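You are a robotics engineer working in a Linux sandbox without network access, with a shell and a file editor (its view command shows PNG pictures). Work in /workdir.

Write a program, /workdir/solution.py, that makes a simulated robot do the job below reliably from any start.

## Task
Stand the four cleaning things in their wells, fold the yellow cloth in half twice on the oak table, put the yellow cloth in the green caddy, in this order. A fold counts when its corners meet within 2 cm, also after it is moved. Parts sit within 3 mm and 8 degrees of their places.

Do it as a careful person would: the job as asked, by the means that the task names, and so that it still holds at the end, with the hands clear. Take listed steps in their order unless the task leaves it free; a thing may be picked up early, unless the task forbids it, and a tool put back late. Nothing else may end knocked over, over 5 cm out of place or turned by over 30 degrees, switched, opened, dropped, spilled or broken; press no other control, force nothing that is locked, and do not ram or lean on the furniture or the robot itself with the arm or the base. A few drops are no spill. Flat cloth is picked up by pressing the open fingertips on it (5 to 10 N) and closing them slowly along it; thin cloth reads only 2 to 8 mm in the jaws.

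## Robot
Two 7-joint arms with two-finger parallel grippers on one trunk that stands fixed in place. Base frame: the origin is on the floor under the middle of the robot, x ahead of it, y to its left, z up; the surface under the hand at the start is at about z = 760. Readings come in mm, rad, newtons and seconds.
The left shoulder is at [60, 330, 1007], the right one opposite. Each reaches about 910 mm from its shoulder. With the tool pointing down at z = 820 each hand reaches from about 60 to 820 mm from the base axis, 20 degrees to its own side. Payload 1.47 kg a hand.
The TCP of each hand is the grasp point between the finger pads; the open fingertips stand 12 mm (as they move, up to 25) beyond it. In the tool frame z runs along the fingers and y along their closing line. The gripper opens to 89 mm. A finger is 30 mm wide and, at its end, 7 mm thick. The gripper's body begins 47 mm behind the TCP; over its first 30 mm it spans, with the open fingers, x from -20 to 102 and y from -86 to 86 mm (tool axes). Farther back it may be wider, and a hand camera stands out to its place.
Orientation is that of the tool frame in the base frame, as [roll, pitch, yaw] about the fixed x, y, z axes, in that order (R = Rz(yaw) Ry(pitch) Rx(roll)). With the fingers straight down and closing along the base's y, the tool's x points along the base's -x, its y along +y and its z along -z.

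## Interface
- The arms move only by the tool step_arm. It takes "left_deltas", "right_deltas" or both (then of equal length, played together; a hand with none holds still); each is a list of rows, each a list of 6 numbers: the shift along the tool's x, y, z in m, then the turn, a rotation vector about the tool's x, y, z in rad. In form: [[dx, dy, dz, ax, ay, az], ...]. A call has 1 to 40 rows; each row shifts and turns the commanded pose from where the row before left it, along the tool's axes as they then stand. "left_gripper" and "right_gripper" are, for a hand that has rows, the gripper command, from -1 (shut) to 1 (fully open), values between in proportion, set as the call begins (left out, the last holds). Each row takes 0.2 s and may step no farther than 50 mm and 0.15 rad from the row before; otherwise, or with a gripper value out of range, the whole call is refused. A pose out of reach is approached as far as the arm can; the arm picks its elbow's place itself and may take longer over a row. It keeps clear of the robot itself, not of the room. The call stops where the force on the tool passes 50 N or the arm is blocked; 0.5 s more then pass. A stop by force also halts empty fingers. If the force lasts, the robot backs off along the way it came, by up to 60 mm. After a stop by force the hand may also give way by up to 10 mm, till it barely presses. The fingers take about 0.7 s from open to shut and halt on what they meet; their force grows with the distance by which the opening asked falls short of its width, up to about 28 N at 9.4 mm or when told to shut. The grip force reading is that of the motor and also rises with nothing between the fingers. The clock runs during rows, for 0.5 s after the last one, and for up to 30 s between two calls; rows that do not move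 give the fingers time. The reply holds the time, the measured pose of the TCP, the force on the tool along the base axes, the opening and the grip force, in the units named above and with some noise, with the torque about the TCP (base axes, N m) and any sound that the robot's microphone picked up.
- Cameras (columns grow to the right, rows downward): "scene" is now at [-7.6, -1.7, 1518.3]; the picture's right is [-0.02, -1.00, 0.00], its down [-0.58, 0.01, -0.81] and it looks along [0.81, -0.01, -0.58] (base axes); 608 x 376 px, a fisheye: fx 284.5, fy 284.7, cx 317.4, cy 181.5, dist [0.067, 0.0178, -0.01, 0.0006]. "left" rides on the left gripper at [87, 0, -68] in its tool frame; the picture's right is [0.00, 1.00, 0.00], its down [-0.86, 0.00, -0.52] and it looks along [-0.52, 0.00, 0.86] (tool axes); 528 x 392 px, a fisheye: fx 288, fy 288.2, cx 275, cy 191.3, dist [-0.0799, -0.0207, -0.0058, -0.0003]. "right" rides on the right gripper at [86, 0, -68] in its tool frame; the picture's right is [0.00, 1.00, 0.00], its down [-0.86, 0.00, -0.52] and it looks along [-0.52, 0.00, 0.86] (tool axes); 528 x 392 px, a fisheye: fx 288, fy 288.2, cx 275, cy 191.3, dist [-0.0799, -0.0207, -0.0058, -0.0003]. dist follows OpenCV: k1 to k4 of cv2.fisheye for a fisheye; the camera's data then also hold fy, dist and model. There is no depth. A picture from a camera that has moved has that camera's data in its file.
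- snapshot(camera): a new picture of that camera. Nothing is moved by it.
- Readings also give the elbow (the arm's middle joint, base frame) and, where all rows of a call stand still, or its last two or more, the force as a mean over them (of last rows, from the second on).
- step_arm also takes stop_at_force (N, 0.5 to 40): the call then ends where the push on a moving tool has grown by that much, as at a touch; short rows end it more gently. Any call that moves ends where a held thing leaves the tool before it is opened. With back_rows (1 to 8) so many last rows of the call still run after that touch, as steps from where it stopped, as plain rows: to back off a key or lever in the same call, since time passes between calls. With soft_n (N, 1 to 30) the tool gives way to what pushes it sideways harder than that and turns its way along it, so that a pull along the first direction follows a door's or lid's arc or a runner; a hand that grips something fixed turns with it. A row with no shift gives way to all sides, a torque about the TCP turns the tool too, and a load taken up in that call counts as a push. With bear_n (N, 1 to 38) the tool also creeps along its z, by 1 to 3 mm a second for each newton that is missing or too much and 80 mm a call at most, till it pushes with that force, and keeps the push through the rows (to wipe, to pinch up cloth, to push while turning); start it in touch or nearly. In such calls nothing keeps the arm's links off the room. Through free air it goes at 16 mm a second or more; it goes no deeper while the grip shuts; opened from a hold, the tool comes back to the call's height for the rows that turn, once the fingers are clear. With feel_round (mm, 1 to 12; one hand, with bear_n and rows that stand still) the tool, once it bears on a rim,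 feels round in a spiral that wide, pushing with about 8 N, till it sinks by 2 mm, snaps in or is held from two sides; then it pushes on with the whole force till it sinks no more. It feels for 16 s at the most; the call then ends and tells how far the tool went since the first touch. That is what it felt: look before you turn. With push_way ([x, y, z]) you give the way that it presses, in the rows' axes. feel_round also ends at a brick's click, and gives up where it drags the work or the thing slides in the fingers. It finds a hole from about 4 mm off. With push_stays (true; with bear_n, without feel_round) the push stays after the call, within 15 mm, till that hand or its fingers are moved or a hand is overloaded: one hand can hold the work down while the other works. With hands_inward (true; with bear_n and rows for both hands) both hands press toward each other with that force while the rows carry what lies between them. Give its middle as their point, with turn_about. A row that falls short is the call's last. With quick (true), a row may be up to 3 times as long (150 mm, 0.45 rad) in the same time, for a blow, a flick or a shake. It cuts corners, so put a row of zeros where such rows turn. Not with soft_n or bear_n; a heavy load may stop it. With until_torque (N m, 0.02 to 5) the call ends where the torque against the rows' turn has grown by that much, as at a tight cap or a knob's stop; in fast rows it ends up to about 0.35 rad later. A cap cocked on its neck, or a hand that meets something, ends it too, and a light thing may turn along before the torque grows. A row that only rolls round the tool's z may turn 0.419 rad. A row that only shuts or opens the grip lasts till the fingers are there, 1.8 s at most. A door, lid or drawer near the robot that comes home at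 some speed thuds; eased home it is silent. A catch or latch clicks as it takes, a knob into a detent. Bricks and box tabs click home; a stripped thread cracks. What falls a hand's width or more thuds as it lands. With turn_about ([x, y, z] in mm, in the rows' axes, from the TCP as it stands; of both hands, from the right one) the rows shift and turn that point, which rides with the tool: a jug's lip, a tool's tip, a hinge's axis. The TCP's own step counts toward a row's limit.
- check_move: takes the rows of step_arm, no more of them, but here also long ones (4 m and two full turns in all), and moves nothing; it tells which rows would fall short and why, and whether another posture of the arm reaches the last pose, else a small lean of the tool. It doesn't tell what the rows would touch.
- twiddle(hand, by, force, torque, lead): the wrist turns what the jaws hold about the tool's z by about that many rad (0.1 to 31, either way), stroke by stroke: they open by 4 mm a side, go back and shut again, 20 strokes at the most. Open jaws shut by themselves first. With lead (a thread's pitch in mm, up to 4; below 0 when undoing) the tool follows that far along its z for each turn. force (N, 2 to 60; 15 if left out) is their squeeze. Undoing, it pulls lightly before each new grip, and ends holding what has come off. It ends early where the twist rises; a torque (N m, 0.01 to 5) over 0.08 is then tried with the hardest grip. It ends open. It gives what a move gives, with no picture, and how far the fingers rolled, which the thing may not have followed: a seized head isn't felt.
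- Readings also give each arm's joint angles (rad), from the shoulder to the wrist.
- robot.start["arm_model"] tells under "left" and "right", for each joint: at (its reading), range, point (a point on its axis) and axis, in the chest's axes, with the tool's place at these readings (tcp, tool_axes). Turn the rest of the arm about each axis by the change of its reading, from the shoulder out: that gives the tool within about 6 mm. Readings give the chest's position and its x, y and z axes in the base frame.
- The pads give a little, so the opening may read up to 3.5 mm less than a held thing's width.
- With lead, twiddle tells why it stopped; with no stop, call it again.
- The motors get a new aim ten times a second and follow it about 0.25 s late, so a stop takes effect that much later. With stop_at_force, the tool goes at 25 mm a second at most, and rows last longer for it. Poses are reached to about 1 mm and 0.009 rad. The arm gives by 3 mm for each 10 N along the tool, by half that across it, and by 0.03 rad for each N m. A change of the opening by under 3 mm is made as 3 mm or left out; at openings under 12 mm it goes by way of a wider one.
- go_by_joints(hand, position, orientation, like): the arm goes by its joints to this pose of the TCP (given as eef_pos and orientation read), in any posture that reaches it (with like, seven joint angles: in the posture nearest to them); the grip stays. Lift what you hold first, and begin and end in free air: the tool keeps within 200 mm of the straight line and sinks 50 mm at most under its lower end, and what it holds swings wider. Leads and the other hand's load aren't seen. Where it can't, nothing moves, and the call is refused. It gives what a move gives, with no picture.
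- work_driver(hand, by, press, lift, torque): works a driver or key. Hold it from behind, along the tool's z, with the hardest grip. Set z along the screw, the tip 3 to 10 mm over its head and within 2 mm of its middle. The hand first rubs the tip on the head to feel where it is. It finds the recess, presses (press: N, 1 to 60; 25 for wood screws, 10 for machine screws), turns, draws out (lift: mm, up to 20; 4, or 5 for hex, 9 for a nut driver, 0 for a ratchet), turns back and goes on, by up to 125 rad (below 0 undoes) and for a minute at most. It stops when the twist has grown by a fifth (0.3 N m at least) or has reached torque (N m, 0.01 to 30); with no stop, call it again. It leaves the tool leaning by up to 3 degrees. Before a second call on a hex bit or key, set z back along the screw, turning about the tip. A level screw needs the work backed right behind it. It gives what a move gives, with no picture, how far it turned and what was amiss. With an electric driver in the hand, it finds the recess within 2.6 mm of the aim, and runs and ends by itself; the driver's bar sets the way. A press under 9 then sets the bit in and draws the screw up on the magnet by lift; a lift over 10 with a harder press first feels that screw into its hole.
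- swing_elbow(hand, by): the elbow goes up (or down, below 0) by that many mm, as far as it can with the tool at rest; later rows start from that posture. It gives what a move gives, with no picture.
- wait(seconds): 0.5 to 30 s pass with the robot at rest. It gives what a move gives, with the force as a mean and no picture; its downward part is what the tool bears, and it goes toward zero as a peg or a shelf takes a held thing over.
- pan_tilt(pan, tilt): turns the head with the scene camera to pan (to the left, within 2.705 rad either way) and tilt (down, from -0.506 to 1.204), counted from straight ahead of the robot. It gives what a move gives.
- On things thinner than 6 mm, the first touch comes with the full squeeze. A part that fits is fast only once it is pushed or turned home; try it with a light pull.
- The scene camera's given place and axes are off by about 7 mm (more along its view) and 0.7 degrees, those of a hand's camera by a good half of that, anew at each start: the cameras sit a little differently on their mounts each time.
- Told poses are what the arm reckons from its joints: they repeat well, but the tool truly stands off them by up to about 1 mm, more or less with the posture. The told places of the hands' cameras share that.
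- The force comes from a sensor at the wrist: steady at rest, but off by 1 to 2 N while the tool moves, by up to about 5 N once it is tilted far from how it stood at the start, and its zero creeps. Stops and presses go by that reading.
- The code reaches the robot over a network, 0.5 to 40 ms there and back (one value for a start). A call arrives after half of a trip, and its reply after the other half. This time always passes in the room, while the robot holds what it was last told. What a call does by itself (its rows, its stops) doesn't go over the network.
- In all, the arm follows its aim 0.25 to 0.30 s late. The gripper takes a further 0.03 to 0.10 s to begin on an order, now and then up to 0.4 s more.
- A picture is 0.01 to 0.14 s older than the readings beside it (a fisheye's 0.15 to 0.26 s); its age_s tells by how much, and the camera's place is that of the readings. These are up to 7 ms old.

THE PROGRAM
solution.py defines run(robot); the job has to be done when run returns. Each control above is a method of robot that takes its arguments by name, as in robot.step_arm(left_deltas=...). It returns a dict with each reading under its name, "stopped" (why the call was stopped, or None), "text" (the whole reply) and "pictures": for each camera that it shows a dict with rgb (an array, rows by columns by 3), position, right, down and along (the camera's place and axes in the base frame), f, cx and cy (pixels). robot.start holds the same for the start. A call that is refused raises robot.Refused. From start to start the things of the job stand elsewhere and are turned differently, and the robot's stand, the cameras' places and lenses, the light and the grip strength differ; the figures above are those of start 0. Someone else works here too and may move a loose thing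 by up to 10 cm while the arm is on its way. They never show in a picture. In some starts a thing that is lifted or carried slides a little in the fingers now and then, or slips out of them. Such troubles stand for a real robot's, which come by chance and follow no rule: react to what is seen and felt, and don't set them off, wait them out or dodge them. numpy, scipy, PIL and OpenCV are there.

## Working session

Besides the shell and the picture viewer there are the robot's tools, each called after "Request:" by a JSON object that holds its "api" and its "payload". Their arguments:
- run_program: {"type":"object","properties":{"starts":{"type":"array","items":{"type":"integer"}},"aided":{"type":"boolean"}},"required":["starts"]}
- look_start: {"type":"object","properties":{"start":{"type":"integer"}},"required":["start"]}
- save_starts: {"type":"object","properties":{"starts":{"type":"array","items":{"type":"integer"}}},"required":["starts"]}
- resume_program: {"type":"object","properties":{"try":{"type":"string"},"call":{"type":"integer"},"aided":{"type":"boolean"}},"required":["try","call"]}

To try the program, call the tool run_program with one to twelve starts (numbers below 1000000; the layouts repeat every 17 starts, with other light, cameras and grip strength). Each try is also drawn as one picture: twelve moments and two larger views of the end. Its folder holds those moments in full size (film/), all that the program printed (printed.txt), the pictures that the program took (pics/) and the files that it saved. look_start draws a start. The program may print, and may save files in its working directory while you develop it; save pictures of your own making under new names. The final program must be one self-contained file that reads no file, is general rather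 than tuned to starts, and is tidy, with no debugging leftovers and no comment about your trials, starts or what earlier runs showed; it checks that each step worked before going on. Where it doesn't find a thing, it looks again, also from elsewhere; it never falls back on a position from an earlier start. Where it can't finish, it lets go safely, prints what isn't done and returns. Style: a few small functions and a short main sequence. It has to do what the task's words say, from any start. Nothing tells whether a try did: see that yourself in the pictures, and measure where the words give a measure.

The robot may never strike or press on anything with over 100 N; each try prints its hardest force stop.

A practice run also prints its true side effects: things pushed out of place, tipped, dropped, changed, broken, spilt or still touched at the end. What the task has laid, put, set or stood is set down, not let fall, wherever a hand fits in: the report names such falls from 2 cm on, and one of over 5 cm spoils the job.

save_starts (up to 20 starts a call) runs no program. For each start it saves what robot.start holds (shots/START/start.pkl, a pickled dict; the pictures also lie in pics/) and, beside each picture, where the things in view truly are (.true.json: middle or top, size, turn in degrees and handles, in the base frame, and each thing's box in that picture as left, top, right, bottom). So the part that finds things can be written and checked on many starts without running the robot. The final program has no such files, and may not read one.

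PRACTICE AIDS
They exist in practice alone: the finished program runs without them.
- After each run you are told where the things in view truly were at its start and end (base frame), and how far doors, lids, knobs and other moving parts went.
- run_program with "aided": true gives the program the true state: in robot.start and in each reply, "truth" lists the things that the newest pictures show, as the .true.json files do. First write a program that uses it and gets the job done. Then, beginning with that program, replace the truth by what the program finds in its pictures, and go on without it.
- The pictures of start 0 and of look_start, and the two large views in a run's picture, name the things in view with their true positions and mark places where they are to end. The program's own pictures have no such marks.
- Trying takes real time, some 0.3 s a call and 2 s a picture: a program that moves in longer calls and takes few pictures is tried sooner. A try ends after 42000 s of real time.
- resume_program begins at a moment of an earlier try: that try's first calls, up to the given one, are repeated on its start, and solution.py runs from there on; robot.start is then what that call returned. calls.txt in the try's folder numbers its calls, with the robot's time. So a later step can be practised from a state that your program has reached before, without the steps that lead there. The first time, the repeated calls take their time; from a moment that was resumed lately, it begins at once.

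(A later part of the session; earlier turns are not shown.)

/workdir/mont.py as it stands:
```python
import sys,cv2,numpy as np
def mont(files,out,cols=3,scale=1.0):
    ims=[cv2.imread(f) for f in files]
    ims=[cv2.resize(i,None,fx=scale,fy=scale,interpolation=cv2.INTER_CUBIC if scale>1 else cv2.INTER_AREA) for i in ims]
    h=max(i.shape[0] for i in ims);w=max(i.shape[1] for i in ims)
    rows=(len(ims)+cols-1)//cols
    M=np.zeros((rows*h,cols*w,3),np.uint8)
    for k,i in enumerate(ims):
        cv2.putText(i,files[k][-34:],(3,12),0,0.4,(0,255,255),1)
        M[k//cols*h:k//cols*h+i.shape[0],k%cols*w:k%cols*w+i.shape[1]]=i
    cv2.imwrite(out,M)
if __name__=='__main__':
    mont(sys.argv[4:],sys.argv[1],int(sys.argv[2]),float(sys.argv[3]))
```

View /workdir/v/a.png

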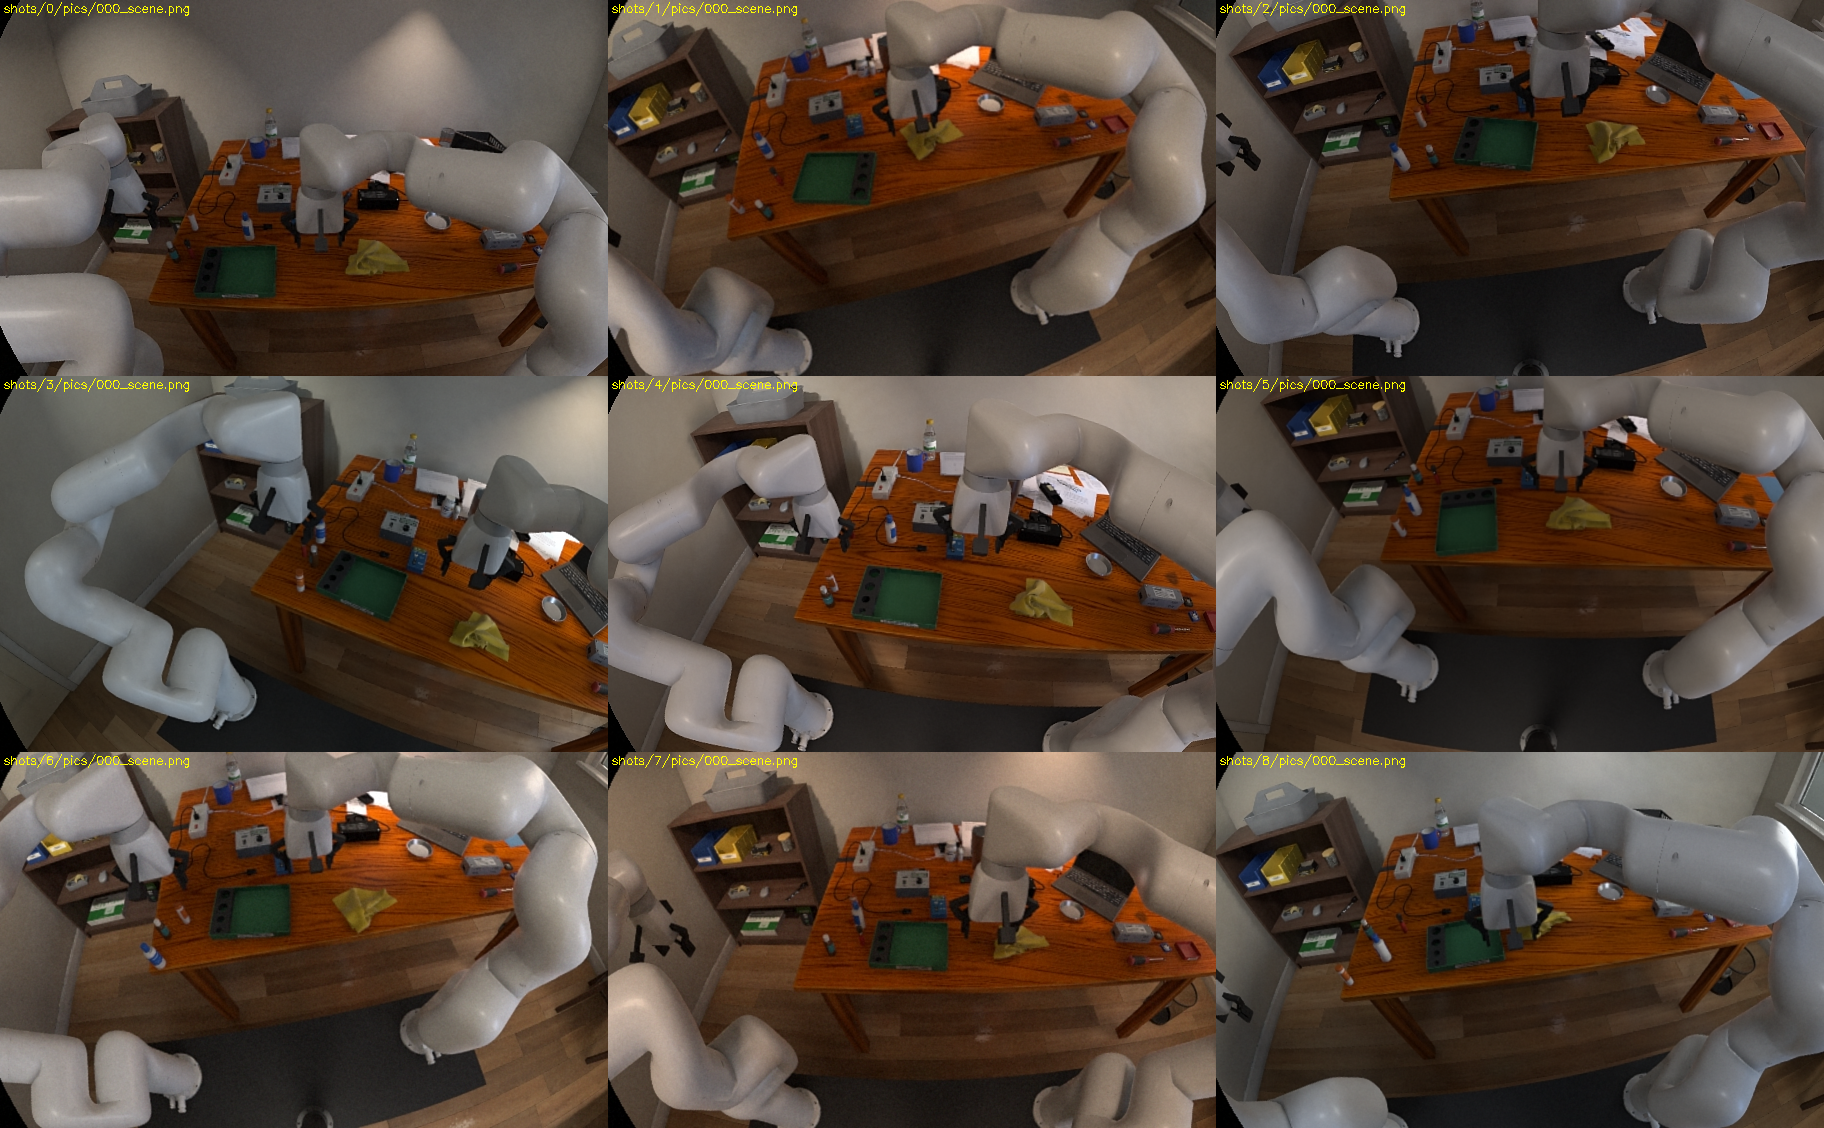

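View /workdir/v/b.png

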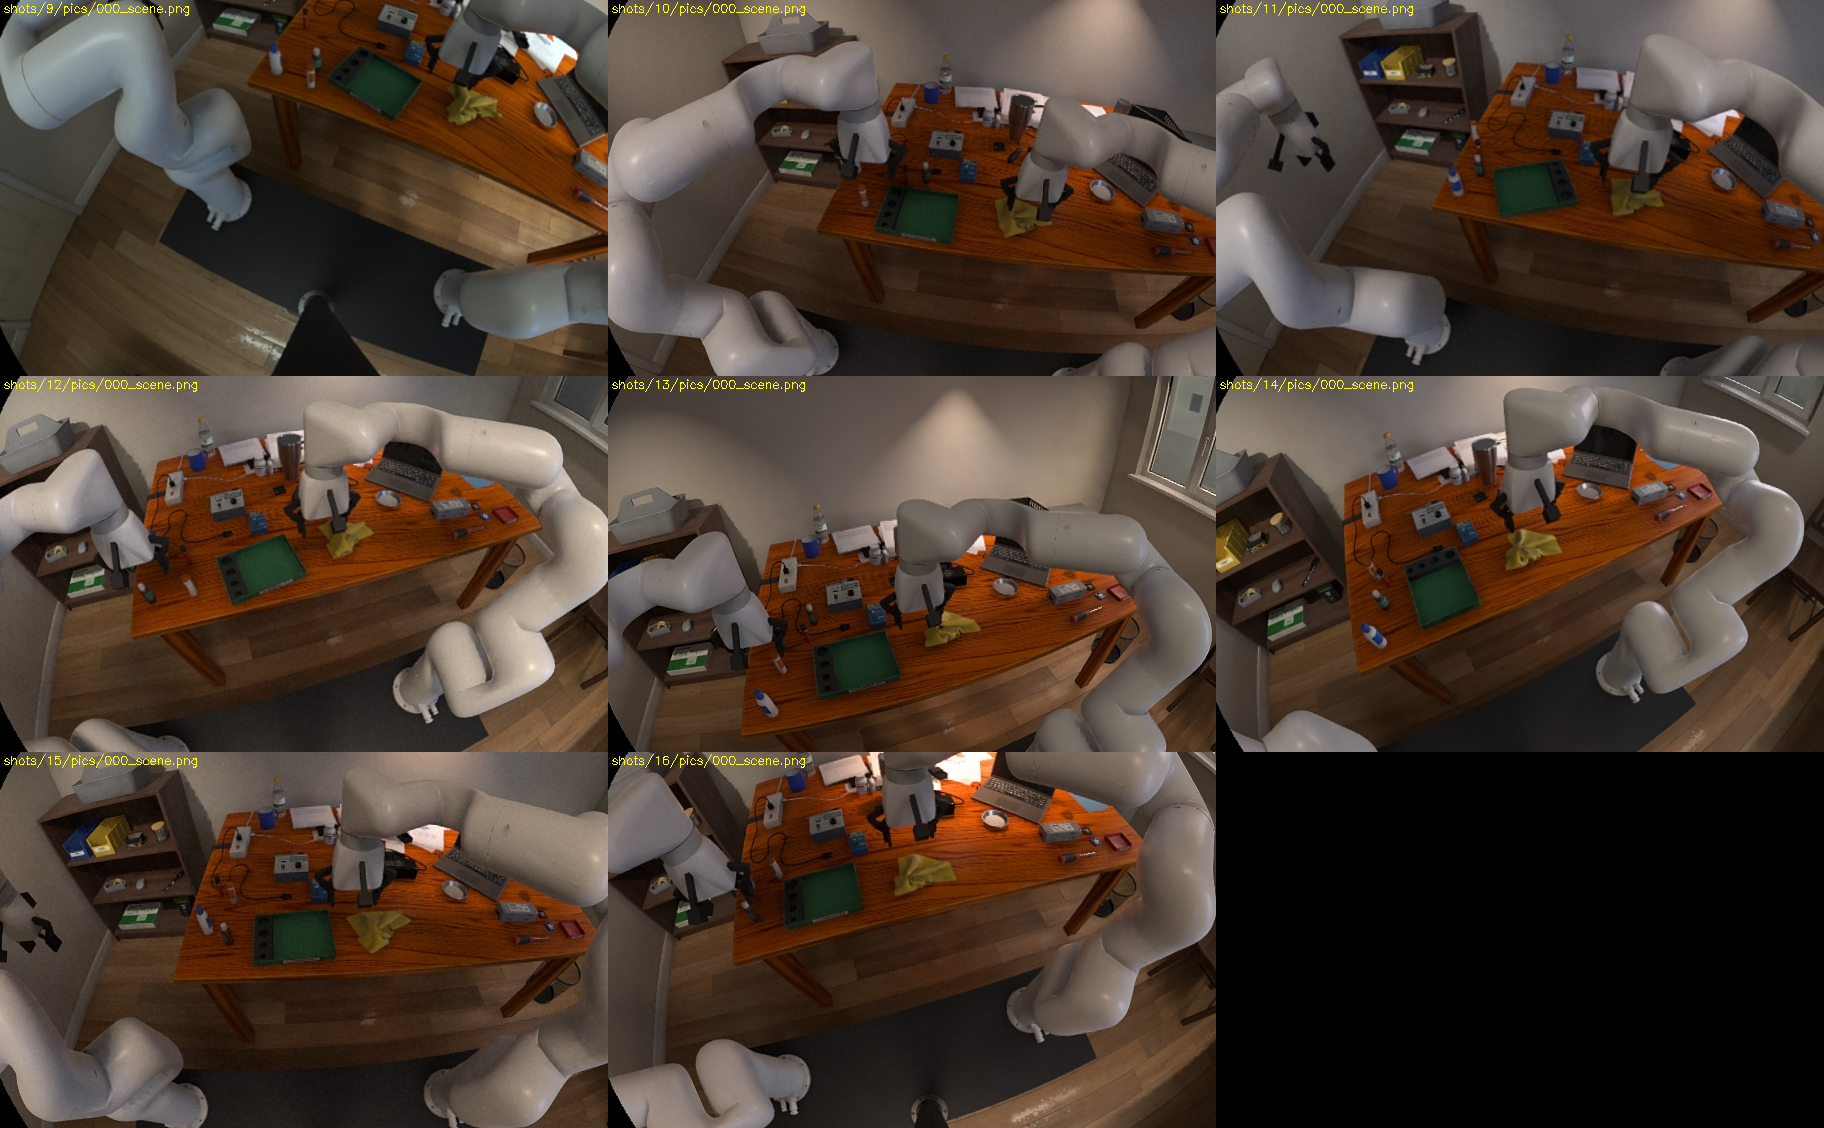

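```bash
cd /workdir; python3 mont.py v/a.png 2 1.8 shots/0/pics/000_left.png shots/10/pics/000_left.png shots/1/pics/000_right.png shots/12/pics/000_right.png
```

```text
(no output)
```

View /workdir/v/a.png

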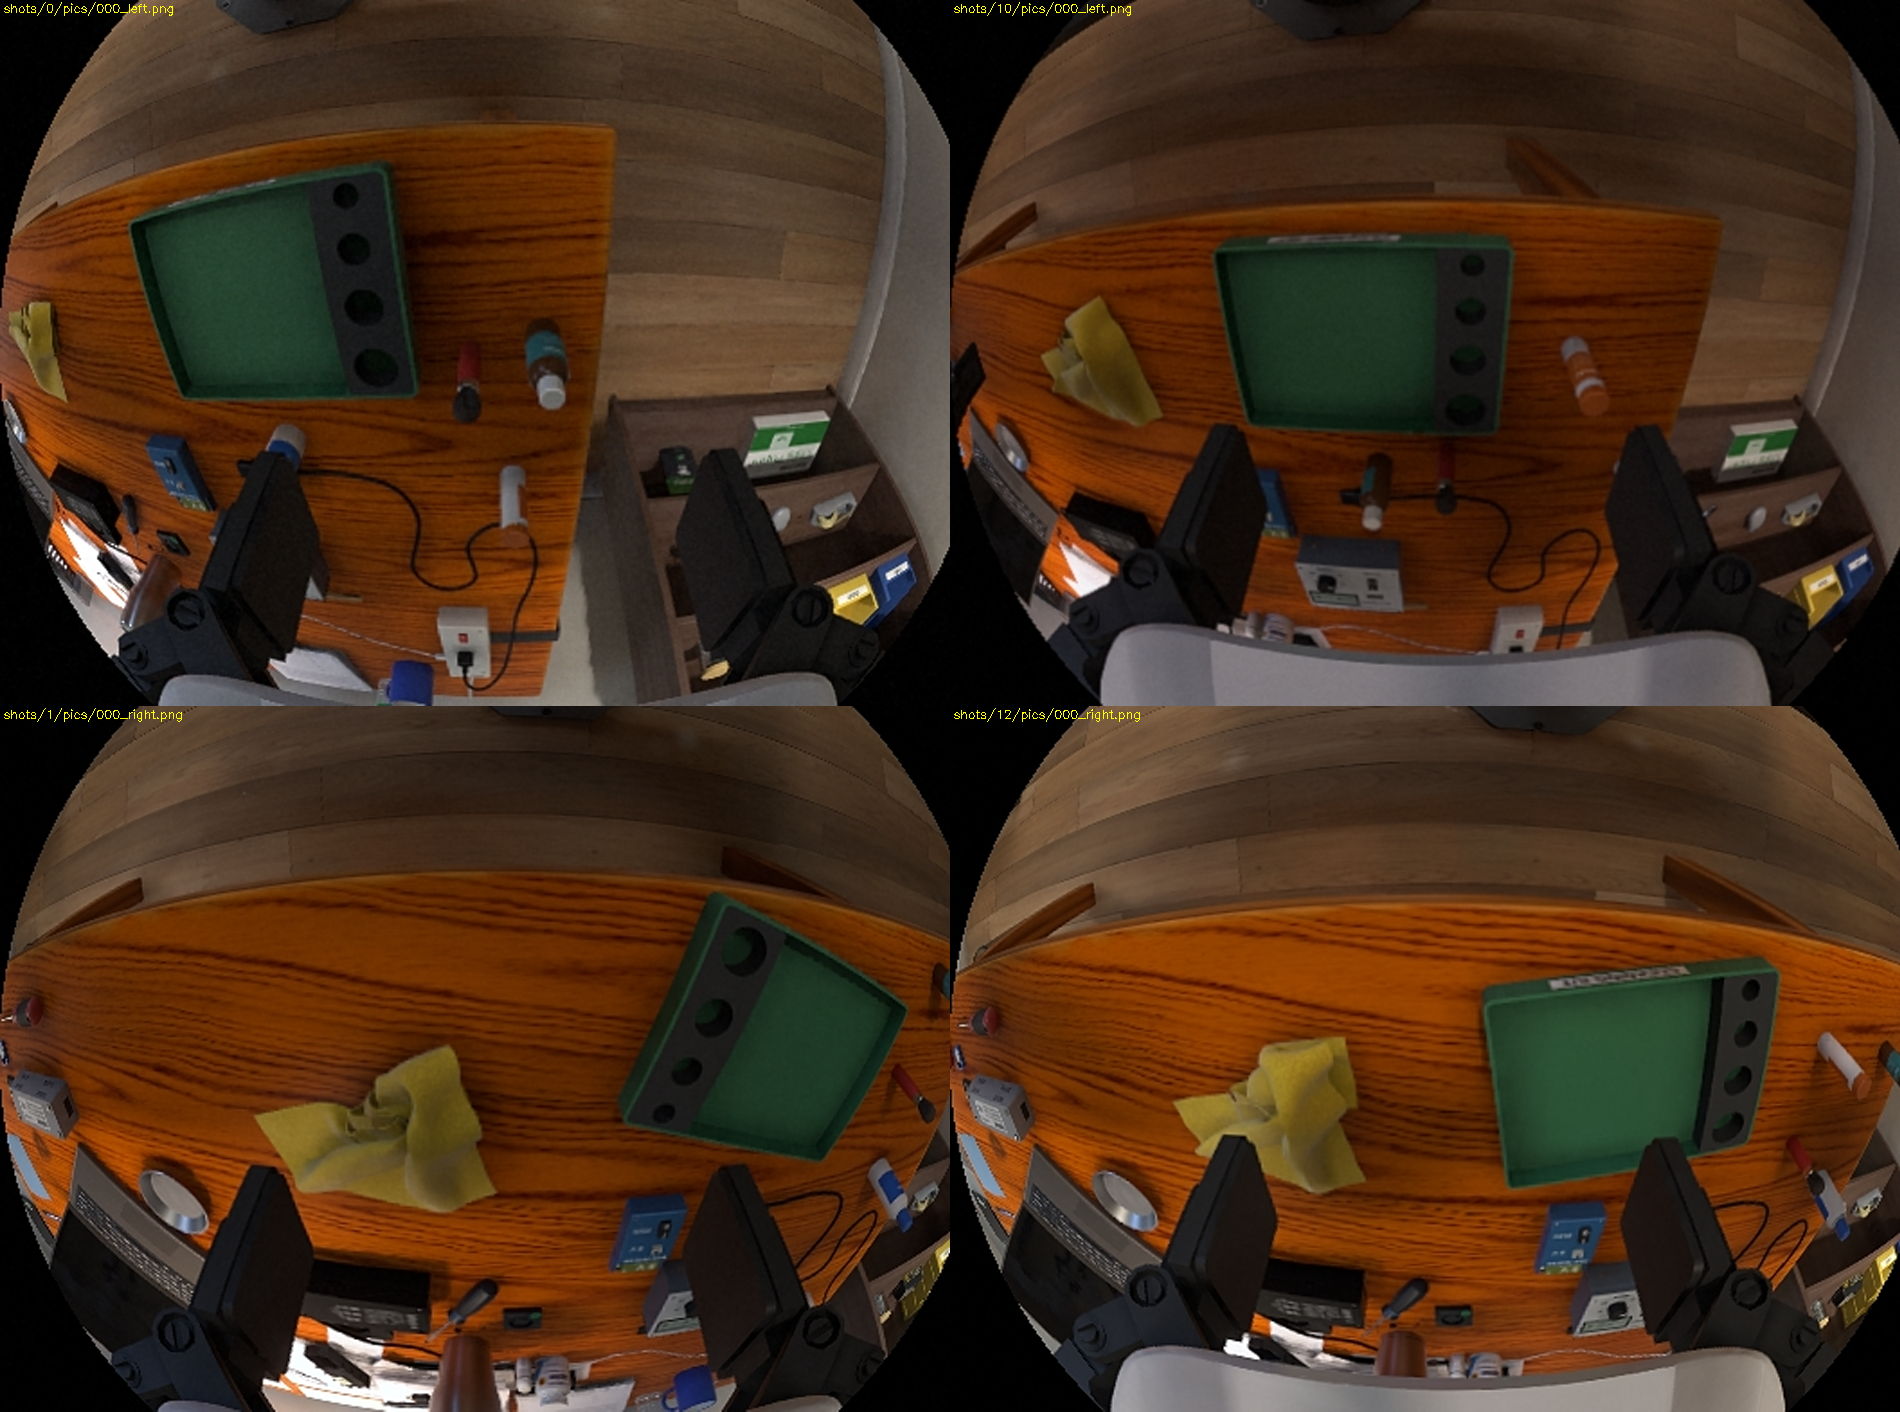

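```bash
mkdir -p /workdir/dev; cd /workdir; cat > dev/base.py <<'E'
import numpy as np, cv2, pickle
from scipy.spatial.transform import Rotation as Rot
DOWN=np.diag([-1.,1,-1])
def Rz(a): return Rot.from_euler('z',a).as_matrix()
def Ry(a): return Rot.from_euler('y',a).as_matrix()
def Rx(a): return Rot.from_euler('x',a).as_matrix()
def down(yaw=0,tilt=0): return Rz(yaw)@Ry(tilt)@DOWN
class B:
    def __init__(s,robot):
        s.r=robot; s.s=robot.start; s.log=[]; s.truth=robot.start.get('truth')
    def pose(s,h): return np.array(s.s[h+'_eef_pos'],float),Rot.from_euler('xyz',s.s[h+'_orientation']).as_matrix()
    def take(s,rep):
        if 'left_eef_pos' in rep: s.s=rep
        if rep.get('truth'): s.truth=rep['truth']
        return rep
    def rows(s,poses):
        out=[]
        for (p0,R0),(p1,R1) in zip(poses,poses[1:]):
            out.append([*(R0.T@(p1-p0)/1000),*Rot.from_matrix(R0.T@R1).as_rotvec()])
        return [[float(x) for x in r] for r in out]
    def path(s,step=45,grip=None,**kw):
        ways={h:[s.pose(h)]+[(np.array(p,float),R) for p,R in kw.pop(h)] for h in('left','right') if h in kw}
        full={h:[w[0]] for h,w in ways.items()}
        for k in range(len(next(iter(ways.values())))-1):
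            n=1
            for w in ways.values():
                n=max(n,int(np.ceil(np.linalg.norm(w[k+1][0]-w[k][0])/step)),int(np.ceil(Rot.from_matrix(w[k][1].T@w[k+1][1]).magnitude()/0.14)))
            for h,w in ways.items():
                rv=Rot.from_matrix(w[k][1].T@w[k+1][1]).as_rotvec()
                for i in range(1,n+1):
                    full[h].append((w[k][0]+(w[k+1][0]-w[k][0])*i/n,w[k][1]@Rot.from_rotvec(rv*i/n).as_matrix()))
        rows={h:s.rows(f) for h,f in full.items()}
        N=len(next(iter(rows.values())))
        for i in range(0,N,40):
            a={h+'_deltas':r[i:i+40] for h,r in rows.items()}
            if grip is not None: a.update({h+'_gripper':float(grip) for h in rows})
            rep=s.take(s.r.step_arm(**a,**kw))
            if rep['stopped']: print('stopped',rep['stopped']); break
        return rep
    def go(s,h,p,R=None,**kw): return s.path(**{h:[(p,s.pose(h)[1] if R is None else R)]},**kw)
    def still(s,hs,n=3,grip=None,**kw):
        a={h+'_deltas':[[0]*6]*n for h in hs}
        if grip is not None: a.update({h+'_gripper':float(grip) for h in hs})
        return s.take(s.r.step_arm(**a,**kw))
    def snap(s,c):
        rep=s.take(s.r.snapshot(camera=c)); s.log.append((c,rep)); return rep['pictures'][c]
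    def save(s): pickle.dump(s.log,open('log.pkl','wb'))
    def thing(s,name):
        t=s.truth['things'] if isinstance(s.truth,dict) else s.truth
        return [x for x in t if x['name']==name][0]
    def show(s,tag=''):
        print(tag,'t',s.s['t'],*[(h,s.s[h+'_eef_pos'],s.s[h+'_contact_force'],s.s[h+'_grip_width'],s.s[h+'_gripper_force']) for h in('left','right')])
E
cat > dev/e1.py <<'E'
import time
def run(robot):
    b=B(robot)
    print(robot.start['truth'])
    t=time.time()
    rep=b.path(right=[([560,-190,1000],down(0,.4))],left=[([520,320,1000],down(0,.4))]); print(rep['text'],list(rep.keys()),list(rep['pictures']),time.time()-t)
    b.snap('right'); print(b.log[-1][1]['text'],list(b.log[-1][1].keys())); b.snap('left')
    rep=b.path(right=[([500,-190,900],down(0,.4))],left=[([480,320,900],down(0,.4))])
    b.snap('right'); b.snap('left')
    rep=b.path(left=[([480,320,950],down(0,0))])
    rep=b.path(left=[([500,450,900],down(0,-.3))])
    b.snap('left')
    rep=b.path(left=[([640,330,930],down(0,-.3))])
    b.snap('left')
    print(robot.check_move(left_deltas=[[-.3,0,0,0,0,0],[-.3,0,0,0,0,0]]))
    b.save()
E
cat dev/base.py dev/e1.py > solution.py
```

```text
(no output)
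```

Request:
{"api": "run_program", "payload": {"starts": [0], "aided": true}}

```text
start 0: the program ran to its end; ended at 9 s after 12 calls; force stops 0; side effects: none; picture: runs/002_start0/film.png
truly, at the start (base frame, mm): green caddy middle [556.0, 246.0, 773.0], turned -87.0 degrees; screen spray middle [718.0, 230.0, 818.0], turned 180.0 degrees; alcohol bottle middle [601.0, 478.0, 805.0], turned -126.0 degrees; swab tube middle [761.0, 455.0, 804.0], turned 131.0 degrees; lens brush middle [615.0, 419.0, 805.0], turned -114.0 degrees; yellow cloth middle [586.0, -190.0, 775.0], its own corners [[614.0, -122.0, 767.0], [551.0, -170.0, 761.0], [543.0, -313.0, 761.0], [700.0, -167.0, 762.0]], 27% lying open; green caddy top [557.0, 217.0, 764.0], turned -87.0 degrees; fan tester switch middle [755.0, 58.0, 788.0], turned to -9.0 degrees (shut -9.0, open 9.0); fan tester middle [791.0, 50.0, 776.0], turned -90.0 degrees; mains connector middle [765.0, 173.0, 767.0], turned 0.0 degrees; fan tester battery middle [832.0, 50.0, 771.0], turned -90.0 degrees
truly, at the end (base frame, mm): green caddy middle [556.0, 246.0, 773.0], turned -87.0 degrees; screen spray middle [718.0, 230.0, 818.0], turned 180.0 degrees; alcohol bottle middle [601.0, 478.0, 805.0], turned -126.0 degrees; swab tube middle [761.0, 455.0, 804.0], turned 131.0 degrees; lens brush middle [615.0, 419.0, 805.0], turned -114.0 degrees; yellow cloth middle [586.0, -190.0, 775.0], its own corners [[614.0, -122.0, 767.0], [551.0, -170.0, 761.0], [543.0, -313.0, 761.0], [700.0, -167.0, 762.0]], 27% lying open; green caddy top [557.0, 217.0, 764.0], turned -87.0 degrees; mains connector middle [765.0, 173.0, 767.0], turned 0.0 degrees; fan tester switch middle [755.0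, 58.0, 788.0], turned to -9.0 degrees (shut -9.0, open 9.0); current dial middle [877.0, 123.0, 825.0], turned to -0.0 degrees (shut 0.0, open 240.0); mains lead middle [929.0, 392.0, 778.0]; fan tester middle [791.0, 50.0, 776.0], turned -90.0 degrees; load tester middle [914.0, 150.0, 789.0], turned -90.0 degrees; fan tester battery middle [832.0, 50.0, 771.0], turned -90.0 degrees; base cover middle [891.0, -269.0, 800.0], turned -94.0 degrees; power brick middle [891.0, -275.0, 780.0], turned -94.0 degrees
truly, parts that move: fan tester switch turns from -9 (shut) to 9 (open) degrees: -9 at the start, -9 to -9 on the way, -9 at the end; load switch turns from -9 (shut) to 9 (open) degrees: -9 at the start, -9 to -9 on the way, -9 at the end; current dial turns from 0 (shut) to 240 (open) degrees: -0 at the start, -0 to -0 on the way, -0 at the end
 [252.0, 192.0, 26.0], 'yaw': -87.0, 'tilt': 0, 'foot_top_z': [760.0, 786.0]}, {'name': 'screen spray', 'centre': [718.0, 230.0, 818.0], 'size': [36.0, 36.0, 116.0], 'yaw': 180.0, 'tilt': 0, 'foot_top_z': [760.0, 876.0]}, {'name': 'alcohol bottle', 'centre': [601.0, 478.0, 805.0], 'size': [30.0, 30.0, 90.0], 'yaw': -126.0, 'tilt': 0, 'foot_top_z': [760.0, 850.0]}, {'name': 'swab tube', 'centre': [761.0, 455.0, 804.0], 'size': [25.0, 25.0, 88.0], 'yaw': 131.0, 'tilt': 0, 'foot_top_z': [760.0, 848.0]}, {'name': 'lens brush', 'centre': [615.0, 419.0, 805.0], 'size': [21.0, 21.0, 90.0], 'yaw': -114.0, 'tilt': 0, 'foot_top_z': [760.0, 850.0]}, {'name': 'yellow cloth', 'centre': [586.0, -190.0, 775.0], 'corners': [[700.0, -167.0, 762.0], [541.0, -100.0, 772.0], [543.0, -313.0, 761.0], [586.0, -314.0, 763.0]], 'top_z': 813.0, 'own_corners': [[614.0, -122.0, 767.0], [551.0, -170.0, 761.0], [543.0, -313.0, 761.0], [700.0, -167.0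, 762.0]], 'lies_open': 0.27}, {'name': 'green caddy', 'top': [557.0, 217.0, 764.0], 'size': [186.0, 184.0], 'yaw': -87.0}, {'name': 'mains connector', 'centre': [765.0, 173.0, 767.0], 'size': [25.0, 15.0, 47.0], 'yaw': 0.0, 'tilt': 90, 'foot_top_z': [760.0, 775.0]}, {'name': 'fan tester switch', 'centre': [755.0, 58.0, 788.0], 'moves': 'turns', 'axis': [0.0, 1.0, 0.0], 'pivot': [755.0, 58.0, 787.0], 'now': -9.0, 'shut_open': [-9.0, 9.0]}, {'name': 'current dial', 'centre': [877.0, 123.0, 825.0], 'handles': [[877.0, 123.0, 826.0]], 'moves': 'turns', 'axis': [0.0, 0.0, -1.0], 'pivot': [877.0, 123.0, 760.0], 'now': -0.0, 'shut_open': [0.0, 240.0]}, {'name': 'mains lead', 'centre': [929.0, 392.0, 778.0], 'corners': [[1126.0, 389.0, 853.0], [1071.0, 459.0, 803.0], [771.0, 308.0, 763.0], [765.0, 197.0, 767.0]], 'top_z': 876.0}, {'name': 'fan tester', 'centre': [791.0, 50.0, 776.0], 'size': [60.0, 116.0, 32.0], 'yaw': -90.0, 'tilt': 0, 'foot_top_z': [760.0, 791.0]}, {'name': 'load tester', 'centre': [914.0, 150.0, 789.0], 'size': [130.0, 128.0, 58.0], 'yaw': -90.0, 'tilt': 0, 'foot_top_z': [760.0, 818.0]}, {'name': 'fan tester battery', 'centre': [832.0, 50.0, 771.0], 'size': [49.0, 26.0, 17.0], 'yaw': -90.0, 'tilt': 0, 'foot_top_z': [762.0, 779.0]}, {'name': 'base cover', 'centre': [891.0, -269.0, 800.0], 'size': [168.0, 72.0, 24.0], 'yaw': -94.0, 'tilt': 0, 'foot_top_z': [788.0, 812.0]}, {'name': 'power brick', 'centre': [891.0, -275.0, 780.0], 'size': [180.0, 72.0, 40.0], 'yaw': -94.0, 'tilt': 0, 'foot_top_z': [760.0, 799.0]}], 'pictures': {}}
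```

```bash
cd /workdir; ls -R runs/002_start0 | head -60; cat runs/002_start0/calls.txt; cut -c1-600 runs/002_start0/printed.txt | tail -n +2 | head -70
```

```text
runs/002_start0:
calls.txt
film
film.png
log.pkl
pics
printed.txt
solution.py

runs/002_start0/film:
00_0s.png
01_0s.png
02_0s.png
03_6s.png
04_6s.png
05_6s.png
06_6s.png
07_6s.png
08_6s.png
09_9s.png
10_9s.png
11_9s.png

runs/002_start0/pics:
000_left.json
000_left.png
000_right.json
000_right.png
000_scene.json
000_scene.png
002_right.json
002_right.png
003_left.json
003_left.png
005_right.json
005_right.png
006_left.json
006_left.png
010_left.json
010_left.png
012_left.json
012_left.png
1 2.5 s step_arm
2 2.5 s snapshot
3 2.5 s snapshot
4 4.4 s step_arm
5 4.4 s snapshot
6 4.5 s snapshot
7 5.6 s step_arm
8 6.9 s step_arm
9 7.0 s snapshot
10 8.5 s step_arm
11 8.5 s snapshot
12 8.5 s check_move
t: 2.5
left_eef_pos: [519.7, 320.5, 1000.5]
left_orientation: [3.142, -0.4, -3.141]
left_contact_force: [0.0, -0.2, 0.4]
left_torque: [0.02, -0.02, -0.01]
left_grip_width: 88.7
left_gripper_force: 0.1
left_joint angles: [-2.231, -0.581, 1.929, 1.52, 0.417, 1.798, 2.806]
left_elbow: [207.1, 220.9, 1241.9]
right_eef_pos: [560.2, -188.8, 1000.0]
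right_orientation: [3.14, -0.4, -3.138]
right_contact_force: [0.2, -0.2, 0.4]
right_torque: [0.02, 0.0, -0.01]
right_grip_width: 88.7
right_gripper_force: 0.1
right_joint angles: [0.22, 0.522, 0.014, 1.211, 0.086, 1.796, -2.908]
right_elbow: [247.2, -286.9, 1235.0]
left joints allow a turn about the tool's z of: [6.109, -0.698]
right joints allow a turn about the tool's z of: [6.283, -0.175]
chest position: [0.0, 0.0, 1007.2]
chest axes: [[1.0, 0.0, 0.0], [0.0, 1.0, 0.0], [0.0, 0.0, 1.0]]
head pan, tilt: [-0.017, 0.62] ['stopped', 'text', 't', 'left_eef_pos', 'left_orientation', 'left_contact_force', 'left_torque', 'left_grip_width', 'left_gripper_force', 'left_joint angles', 'left_elbow', 'right_eef_pos', 'right_orientation', 'right_contact_force', 'right_torque', 'right_grip_width', 'right_gripper_force', 'right_joint angles', 'right_elbow', "left joints allow a turn about the tool's z of", "right joints allow a turn about the tool's z of", 'chest position', 'chest axes', 'head pan, tilt', 'truth', 'pictures'] [] 4.086199045181274
taken ['stopped', 'text', 'taken', 'truth', 'pictures']
{'stopped': None, 'text': 'left hand would fall short: row 1, 2 (row 1: the arm is stretched; short by 107.0 mm and 0.0 rad; no clear posture reaches the last pose from here)', 'left hand would fall short': 'row 1, 2 (row 1: the arm is stretched; short by 107.0 mm and 0.0 rad; no clear posture reaches the last pose from here)', 'truth': [{'name': 'green caddy', 'centre': [556.0, 246.0, 773.0], 'size': [252.0, 192.0, 26.0], 'yaw': -87.0, 'tilt': 0, 'foot_top_z': [760.0, 786.0]}, {'name': 'screen spray', 'centre': [718.0, 230.0, 818.0], 'size': [36.0, 36.0, 116.0], 'yaw': 180.0, 'tilt': 0, 'foot
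```

```bash
cd /workdir; R=runs/002_start0/pics; python3 mont.py v/a.png 3 1.25 $R/002_right.png $R/005_right.png $R/003_left.png $R/006_left.png $R/010_left.png $R/012_left.png; cat $R/005_right.json
```

```text
{"position": [447.7, -191.9, 996.0], "right": [-0.0008, 1.0, 0.0014], "down": [0.9897, 0.0006, 0.1428], "along": [0.1428, 0.0015, -0.9897], "f": 288.0, "cx": 275.0, "cy": 191.3, "fy": 288.2, "dist": [-0.0799, -0.0207, -0.0058, -0.0003], "model": "fisheye", "age_s": 0.23}
```

View /workdir/v/a.png

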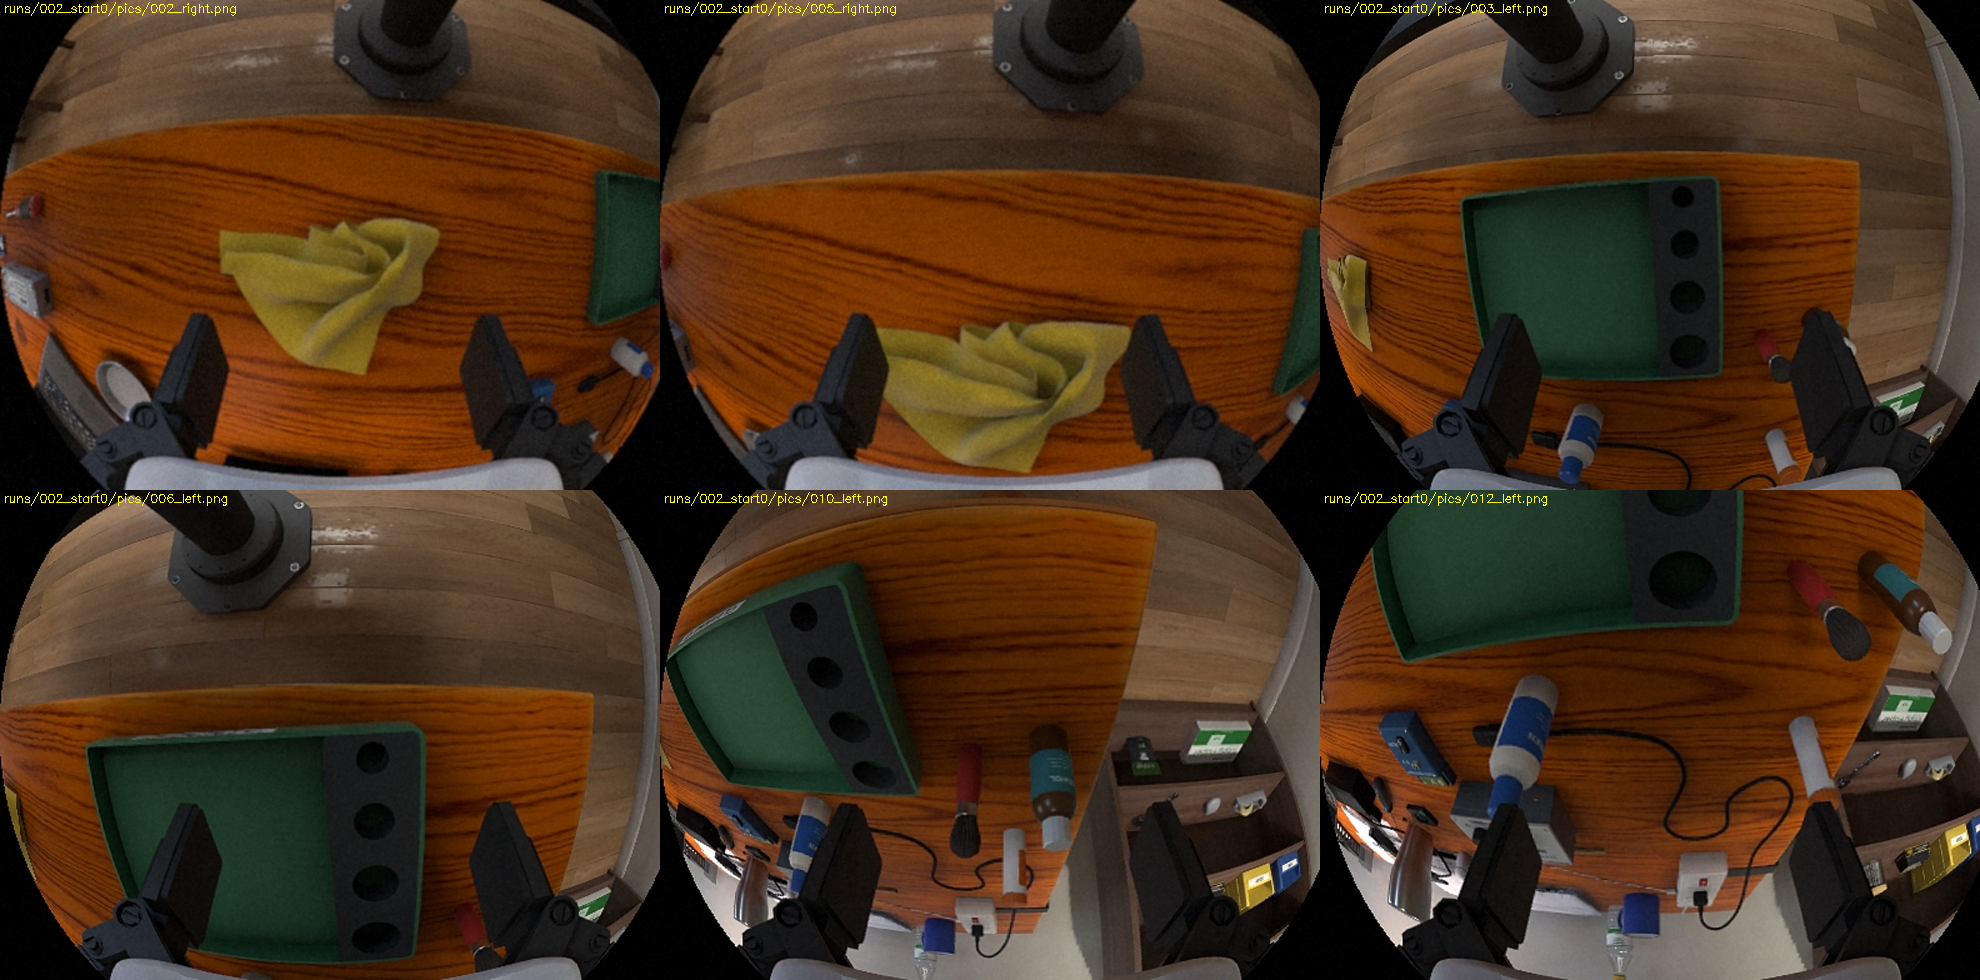

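```bash
cd /workdir; cat > dev/cam.py <<'E'
import numpy as np, cv2, json
class Cam:
    def __init__(s,d):
        s.rgb=d['rgb']; s.p=np.array(d['position'],float)
        M=np.column_stack([d['right'],d['down'],d['along']]); u,_,v=np.linalg.svd(M); s.R=u@v
        s.f=np.array([d['f'],d['fy']]); s.c=np.array([d['cx'],d['cy']]); s.k=np.array(d['dist'])
    def bend(s,t):
        q=t*t; return t*(1+q*(s.k[0]+q*(s.k[1]+q*(s.k[2]+q*s.k[3]))))
    def px(s,P):
        v=(np.asarray(P,float)-s.p)@s.R; r=np.hypot(v[...,0],v[...,1])+1e-9; t=np.arctan2(r,v[...,2])
        return v[...,:2]*(np.where(t<1.3,s.bend(t),9)/r)[...,None]*s.f+s.c
    def ray(s,uv):
        w=(np.asarray(uv,float)-s.c)/s.f; r=np.hypot(w[...,0],w[...,1])+1e-9
        T=np.linspace(0,1.3,600); t=np.interp(r,s.bend(T),T)
        return np.concatenate([w*(np.sin(t)/r)[...,None],np.cos(t)[...,None]],-1)@s.R.T
    def at(s,uv,z):
        d=s.ray(uv); return s.p+d*((z-s.p[2])/d[...,2])[...,None]
    def ortho(s,x0,x1,y0,y1,z,res=1.):
        X,Y=np.meshgrid(np.arange(x1,x0,-res),np.arange(y1,y0,-res),indexing='ij')
        uv=s.px(np.stack([X,Y,0*X+z],-1)).astype(np.float32)
        return cv2.remap(s.rgb,uv[...,0],uv[...,1],cv2.INTER_CUBIC)
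def load(f):
    d=json.load(open(f[:-4]+'.json')); d['rgb']=cv2.imread(f)[...,::-1].copy(); return Cam(d)
def grid(im,x1,y1,res,step=50):
    im=im.copy()
    for x in np.arange(np.floor(x1/step)*step,x1-im.shape[0]*res,-step):
        r=int(round((x1-x)/res)); im[r:r+1,::4]=255; cv2.putText(im,str(int(x)),(0,r),0,.4,(255,255,255))
    for y in np.arange(np.floor(y1/step)*step,y1-im.shape[1]*res,-step):
        c=int(round((y1-y)/res)); im[::4,c:c+1]=255; cv2.putText(im,str(int(y)),(c,10),0,.4,(255,255,255))
    return im
def wr(f,im): cv2.imwrite(f,np.ascontiguousarray(im[...,::-1]))
E
cat > dev/e2.py <<'E'
def run(robot):
    b=B(robot)
    oc=lambda: print('   cloth',b.thing('yellow cloth')['own_corners'],b.thing('yellow cloth')['lies_open'],b.thing('yellow cloth')['top_z'])
    robot.pan_tilt(pan=-.3,tilt=.8)
    # finger length against opening on the bare table
    b.path(right=[([460,-60,850],down(0))],left=[([420,330,1100],down(0))])
    for g in (1,.5,0,-.3,-.6,-1):
        b.go('right',[460,-60,800],down(0),grip=g); b.still(['right'],4)
        b.go('right',[460,-60,760],down(0),stop_at_force=4,step=3); b.show(f'g {g}')
        b.still(['right'],2); b.show('   after')
    b.go('right',[460,-60,880],down(0),grip=-.3)
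    c=np.array([543+14,-313+14,0.])
    R=down(-np.pi/4)
    b.go('right',c+[0,0,860],R); b.go('right',c+[0,0,800],R); b.snap('right')
    b.go('right',c+[0,0,770],R,stop_at_force=3,step=3); b.show('touch')
    b.still(['right'],5,bear_n=7); b.show('bear'); b.snap('right')
    rep=b.still(['right'],6,bear_n=7,grip=-1); b.show('shut'); print(rep['text']); b.snap('right'); oc()
    b.go('right',c+[0,0,830],R,step=10); b.show('lift'); b.snap('right'); oc()
    b.go('right',[520,-200,1200],R,step=30); b.show('lift'); b.snap('scene'); oc()
    b.still(['right'],10); b.snap('scene'); oc()
E
cat dev/base.py dev/e2.py > solution.py
```

```text
(no output)
```

Request:
{"api": "run_program", "payload": {"starts": [0], "aided": true}}

```text
start 0: the program ran to its end; ended at 53 s after 41 calls; force stops 0; side effects: none; picture: runs/003_start0/film.png
truly, at the start (base frame, mm): green caddy middle [556.0, 246.0, 773.0], turned -87.0 degrees; screen spray middle [718.0, 230.0, 818.0], turned 180.0 degrees; alcohol bottle middle [601.0, 478.0, 805.0], turned -126.0 degrees; swab tube middle [761.0, 455.0, 804.0], turned 131.0 degrees; lens brush middle [615.0, 419.0, 805.0], turned -114.0 degrees; yellow cloth middle [586.0, -190.0, 775.0], its own corners [[614.0, -122.0, 767.0], [551.0, -170.0, 761.0], [543.0, -313.0, 761.0], [700.0, -167.0, 762.0]], 27% lying open; green caddy top [557.0, 217.0, 764.0], turned -87.0 degrees; fan tester switch middle [755.0, 58.0, 788.0], turned to -9.0 degrees (shut -9.0, open 9.0); fan tester middle [791.0, 50.0, 776.0], turned -90.0 degrees; mains connector middle [765.0, 173.0, 767.0], turned 0.0 degrees; fan tester battery middle [832.0, 50.0, 771.0], turned -90.0 degrees
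truly, at the end (base frame, mm): green caddy middle [556.0, 246.0, 773.0], turned -87.0 degrees; screen spray middle [718.0, 230.0, 818.0], turned 180.0 degrees; alcohol bottle middle [601.0, 478.0, 805.0], turned -126.0 degrees; swab tube middle [761.0, 455.0, 804.0], turned 131.0 degrees; lens brush middle [615.0, 419.0, 805.0], turned -114.0 degrees; yellow cloth middle [585.0, -198.0, 773.0], its own corners [[617.0, -124.0, 768.0], [551.0, -170.0, 761.0], [544.0, -328.0, 761.0], [708.0, -190.0, 762.0]], 29% lying open; green caddy top [557.0, 217.0, 764.0], turned -87.0 degrees
truly, parts that move: fan tester switch turns from -9 (shut) to 9 (open) degrees: -9 at the start, -9 to -9 on the way, -9 at the end; blower rotor turns from 0 (shut) to 360 (open) degrees: 0 at the start, 0 to 0 on the way, 0 at the end
the tool got
g -1 t 35.3 ('left', [419.9, 330.2, 1100.1], [0.2, 0.0, 0.1], 88.7, 0.1) ('right', [460.0, -60.6, 784.5], [0.2, -0.6, 0.7], 0.0, 22.4)
   after t 36.2 ('left', [419.9, 330.2, 1100.1], [0.3, 0.0, 0.0], 88.7, 0.1) ('right', [460.0, -60.6, 784.5], [0.2, -0.3, 0.4], 0.0, 22.8)
stopped stopped in row 6 (right hand): the force on the tool changed by as much as was asked; the commanded pose now lies on the row's line, as far along as the tool got
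touch t 42.3 ('left', [419.8, 330.2, 1100.1], [0.0, 0.1, 0.1], 88.7, 0.1) ('right', [557.2, -298.7, 788.5], [0.4, -0.1, 2.3], 31.1, 0.3)
bear t 43.8 ('left', [419.7, 330.3, 1100.1], [-0.1, 0.1, 0.1], 88.7, 0.1) ('right', [558.2, -298.2, 787.6], [-0.3, 0.9, 7.1], 31.1, 0.4)
shut t 46.0 ('left', [419.7, 330.3, 1100.1], [0.0, 0.1, 0.2], 88.7, 0.1) ('right', [558.7, -298.2, 787.3], [-0.5, -0.1, 7.7], 0.0, 21.1)
t: 46.0
left_eef_pos: [419.7, 330.3, 1100.1]
left_orientation: [3.141, 0.0, 3.14]
left_contact_force: [0.0, 0.1, 0.2]
left_mean force: [-0.02, 0.12, 0.14]
left_torque: [-0.01, -0.01, 0.0]
left_grip_width: 88.7
left_gripper_force: 0.1
left_joint angles: [-1.216, -0.7, 0.815, 2.014, 0.489, 1.642, 2.642]
left_elbow: [39.9, 166.0, 1254.0]
right_eef_pos: [558.7, -298.2, 787.3]
right_orientation: [3.138, 0.007, 2.358]
right_contact_force: [-0.5, -0.1, 7.7]
right_mean force: [-0.3, 0.18, 7.09]
right_torque: [0.04, 0.0, 0.01]
right_grip_width: 0.0
right_gripper_force: 21.1
right_joint angles: [0.099, 0.37, -0.035, 2.131, 0.016, 0.635, -2.306]
right_elbow: [213.9, -316.8, 1261.0]
right joints allow a turn about the tool's z of: [6.109, -1.396]
chest position: [-0.1, 0.1, 1007.2]
chest axes: [[1.0, 0.0, 0.0002], [0.0, 1.0, -0.0001], [-0.0002, 0.0001, 1.0]]
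head pan, tilt: [-0.302, 0.799]
   cloth [[617.0, -124.0, 768.0], [551.0, -170.0, 761.0], [546.0, -328.0, 761.0], [708.0, -190.0, 762.0]] 0.29 807.0
lift t 47.5 ('left', [419.8, 330.2, 1100.1], [-0.1, -0.1, 0.1], 88.7, 0.1) ('right', [555.6, -299.3, 826.9], [0.2, 0.1, 0.0], 0.0, 20.8)
   cloth [[617.0, -124.0, 768.0], [551.0, -170.0, 761.0], [544.0, -328.0, 761.0], [708.0, -190.0, 762.0]] 0.29 807.0
lift t 50.7 ('left', [420.0, 330.2, 1100.0], [0.2, 0.1, 0.2], 88.7, 0.1) ('right', [520.8, -199.7, 1199.4], [0.4, 0.0, 0.1], 0.0, 20.6)
   cloth [[617.0, -124.0, 768.0], [551.0, -170.0, 761.0], [544.0, -328.0, 761.0], [708.0, -190.0, 762.0]] 0.29 807.0
   cloth [[617.0, -124.0, 768.0], [551.0, -170.0, 761.0], [544.0, -328.0, 761.0], [708.0, -190.0, 762.0]] 0.29 807.0
```

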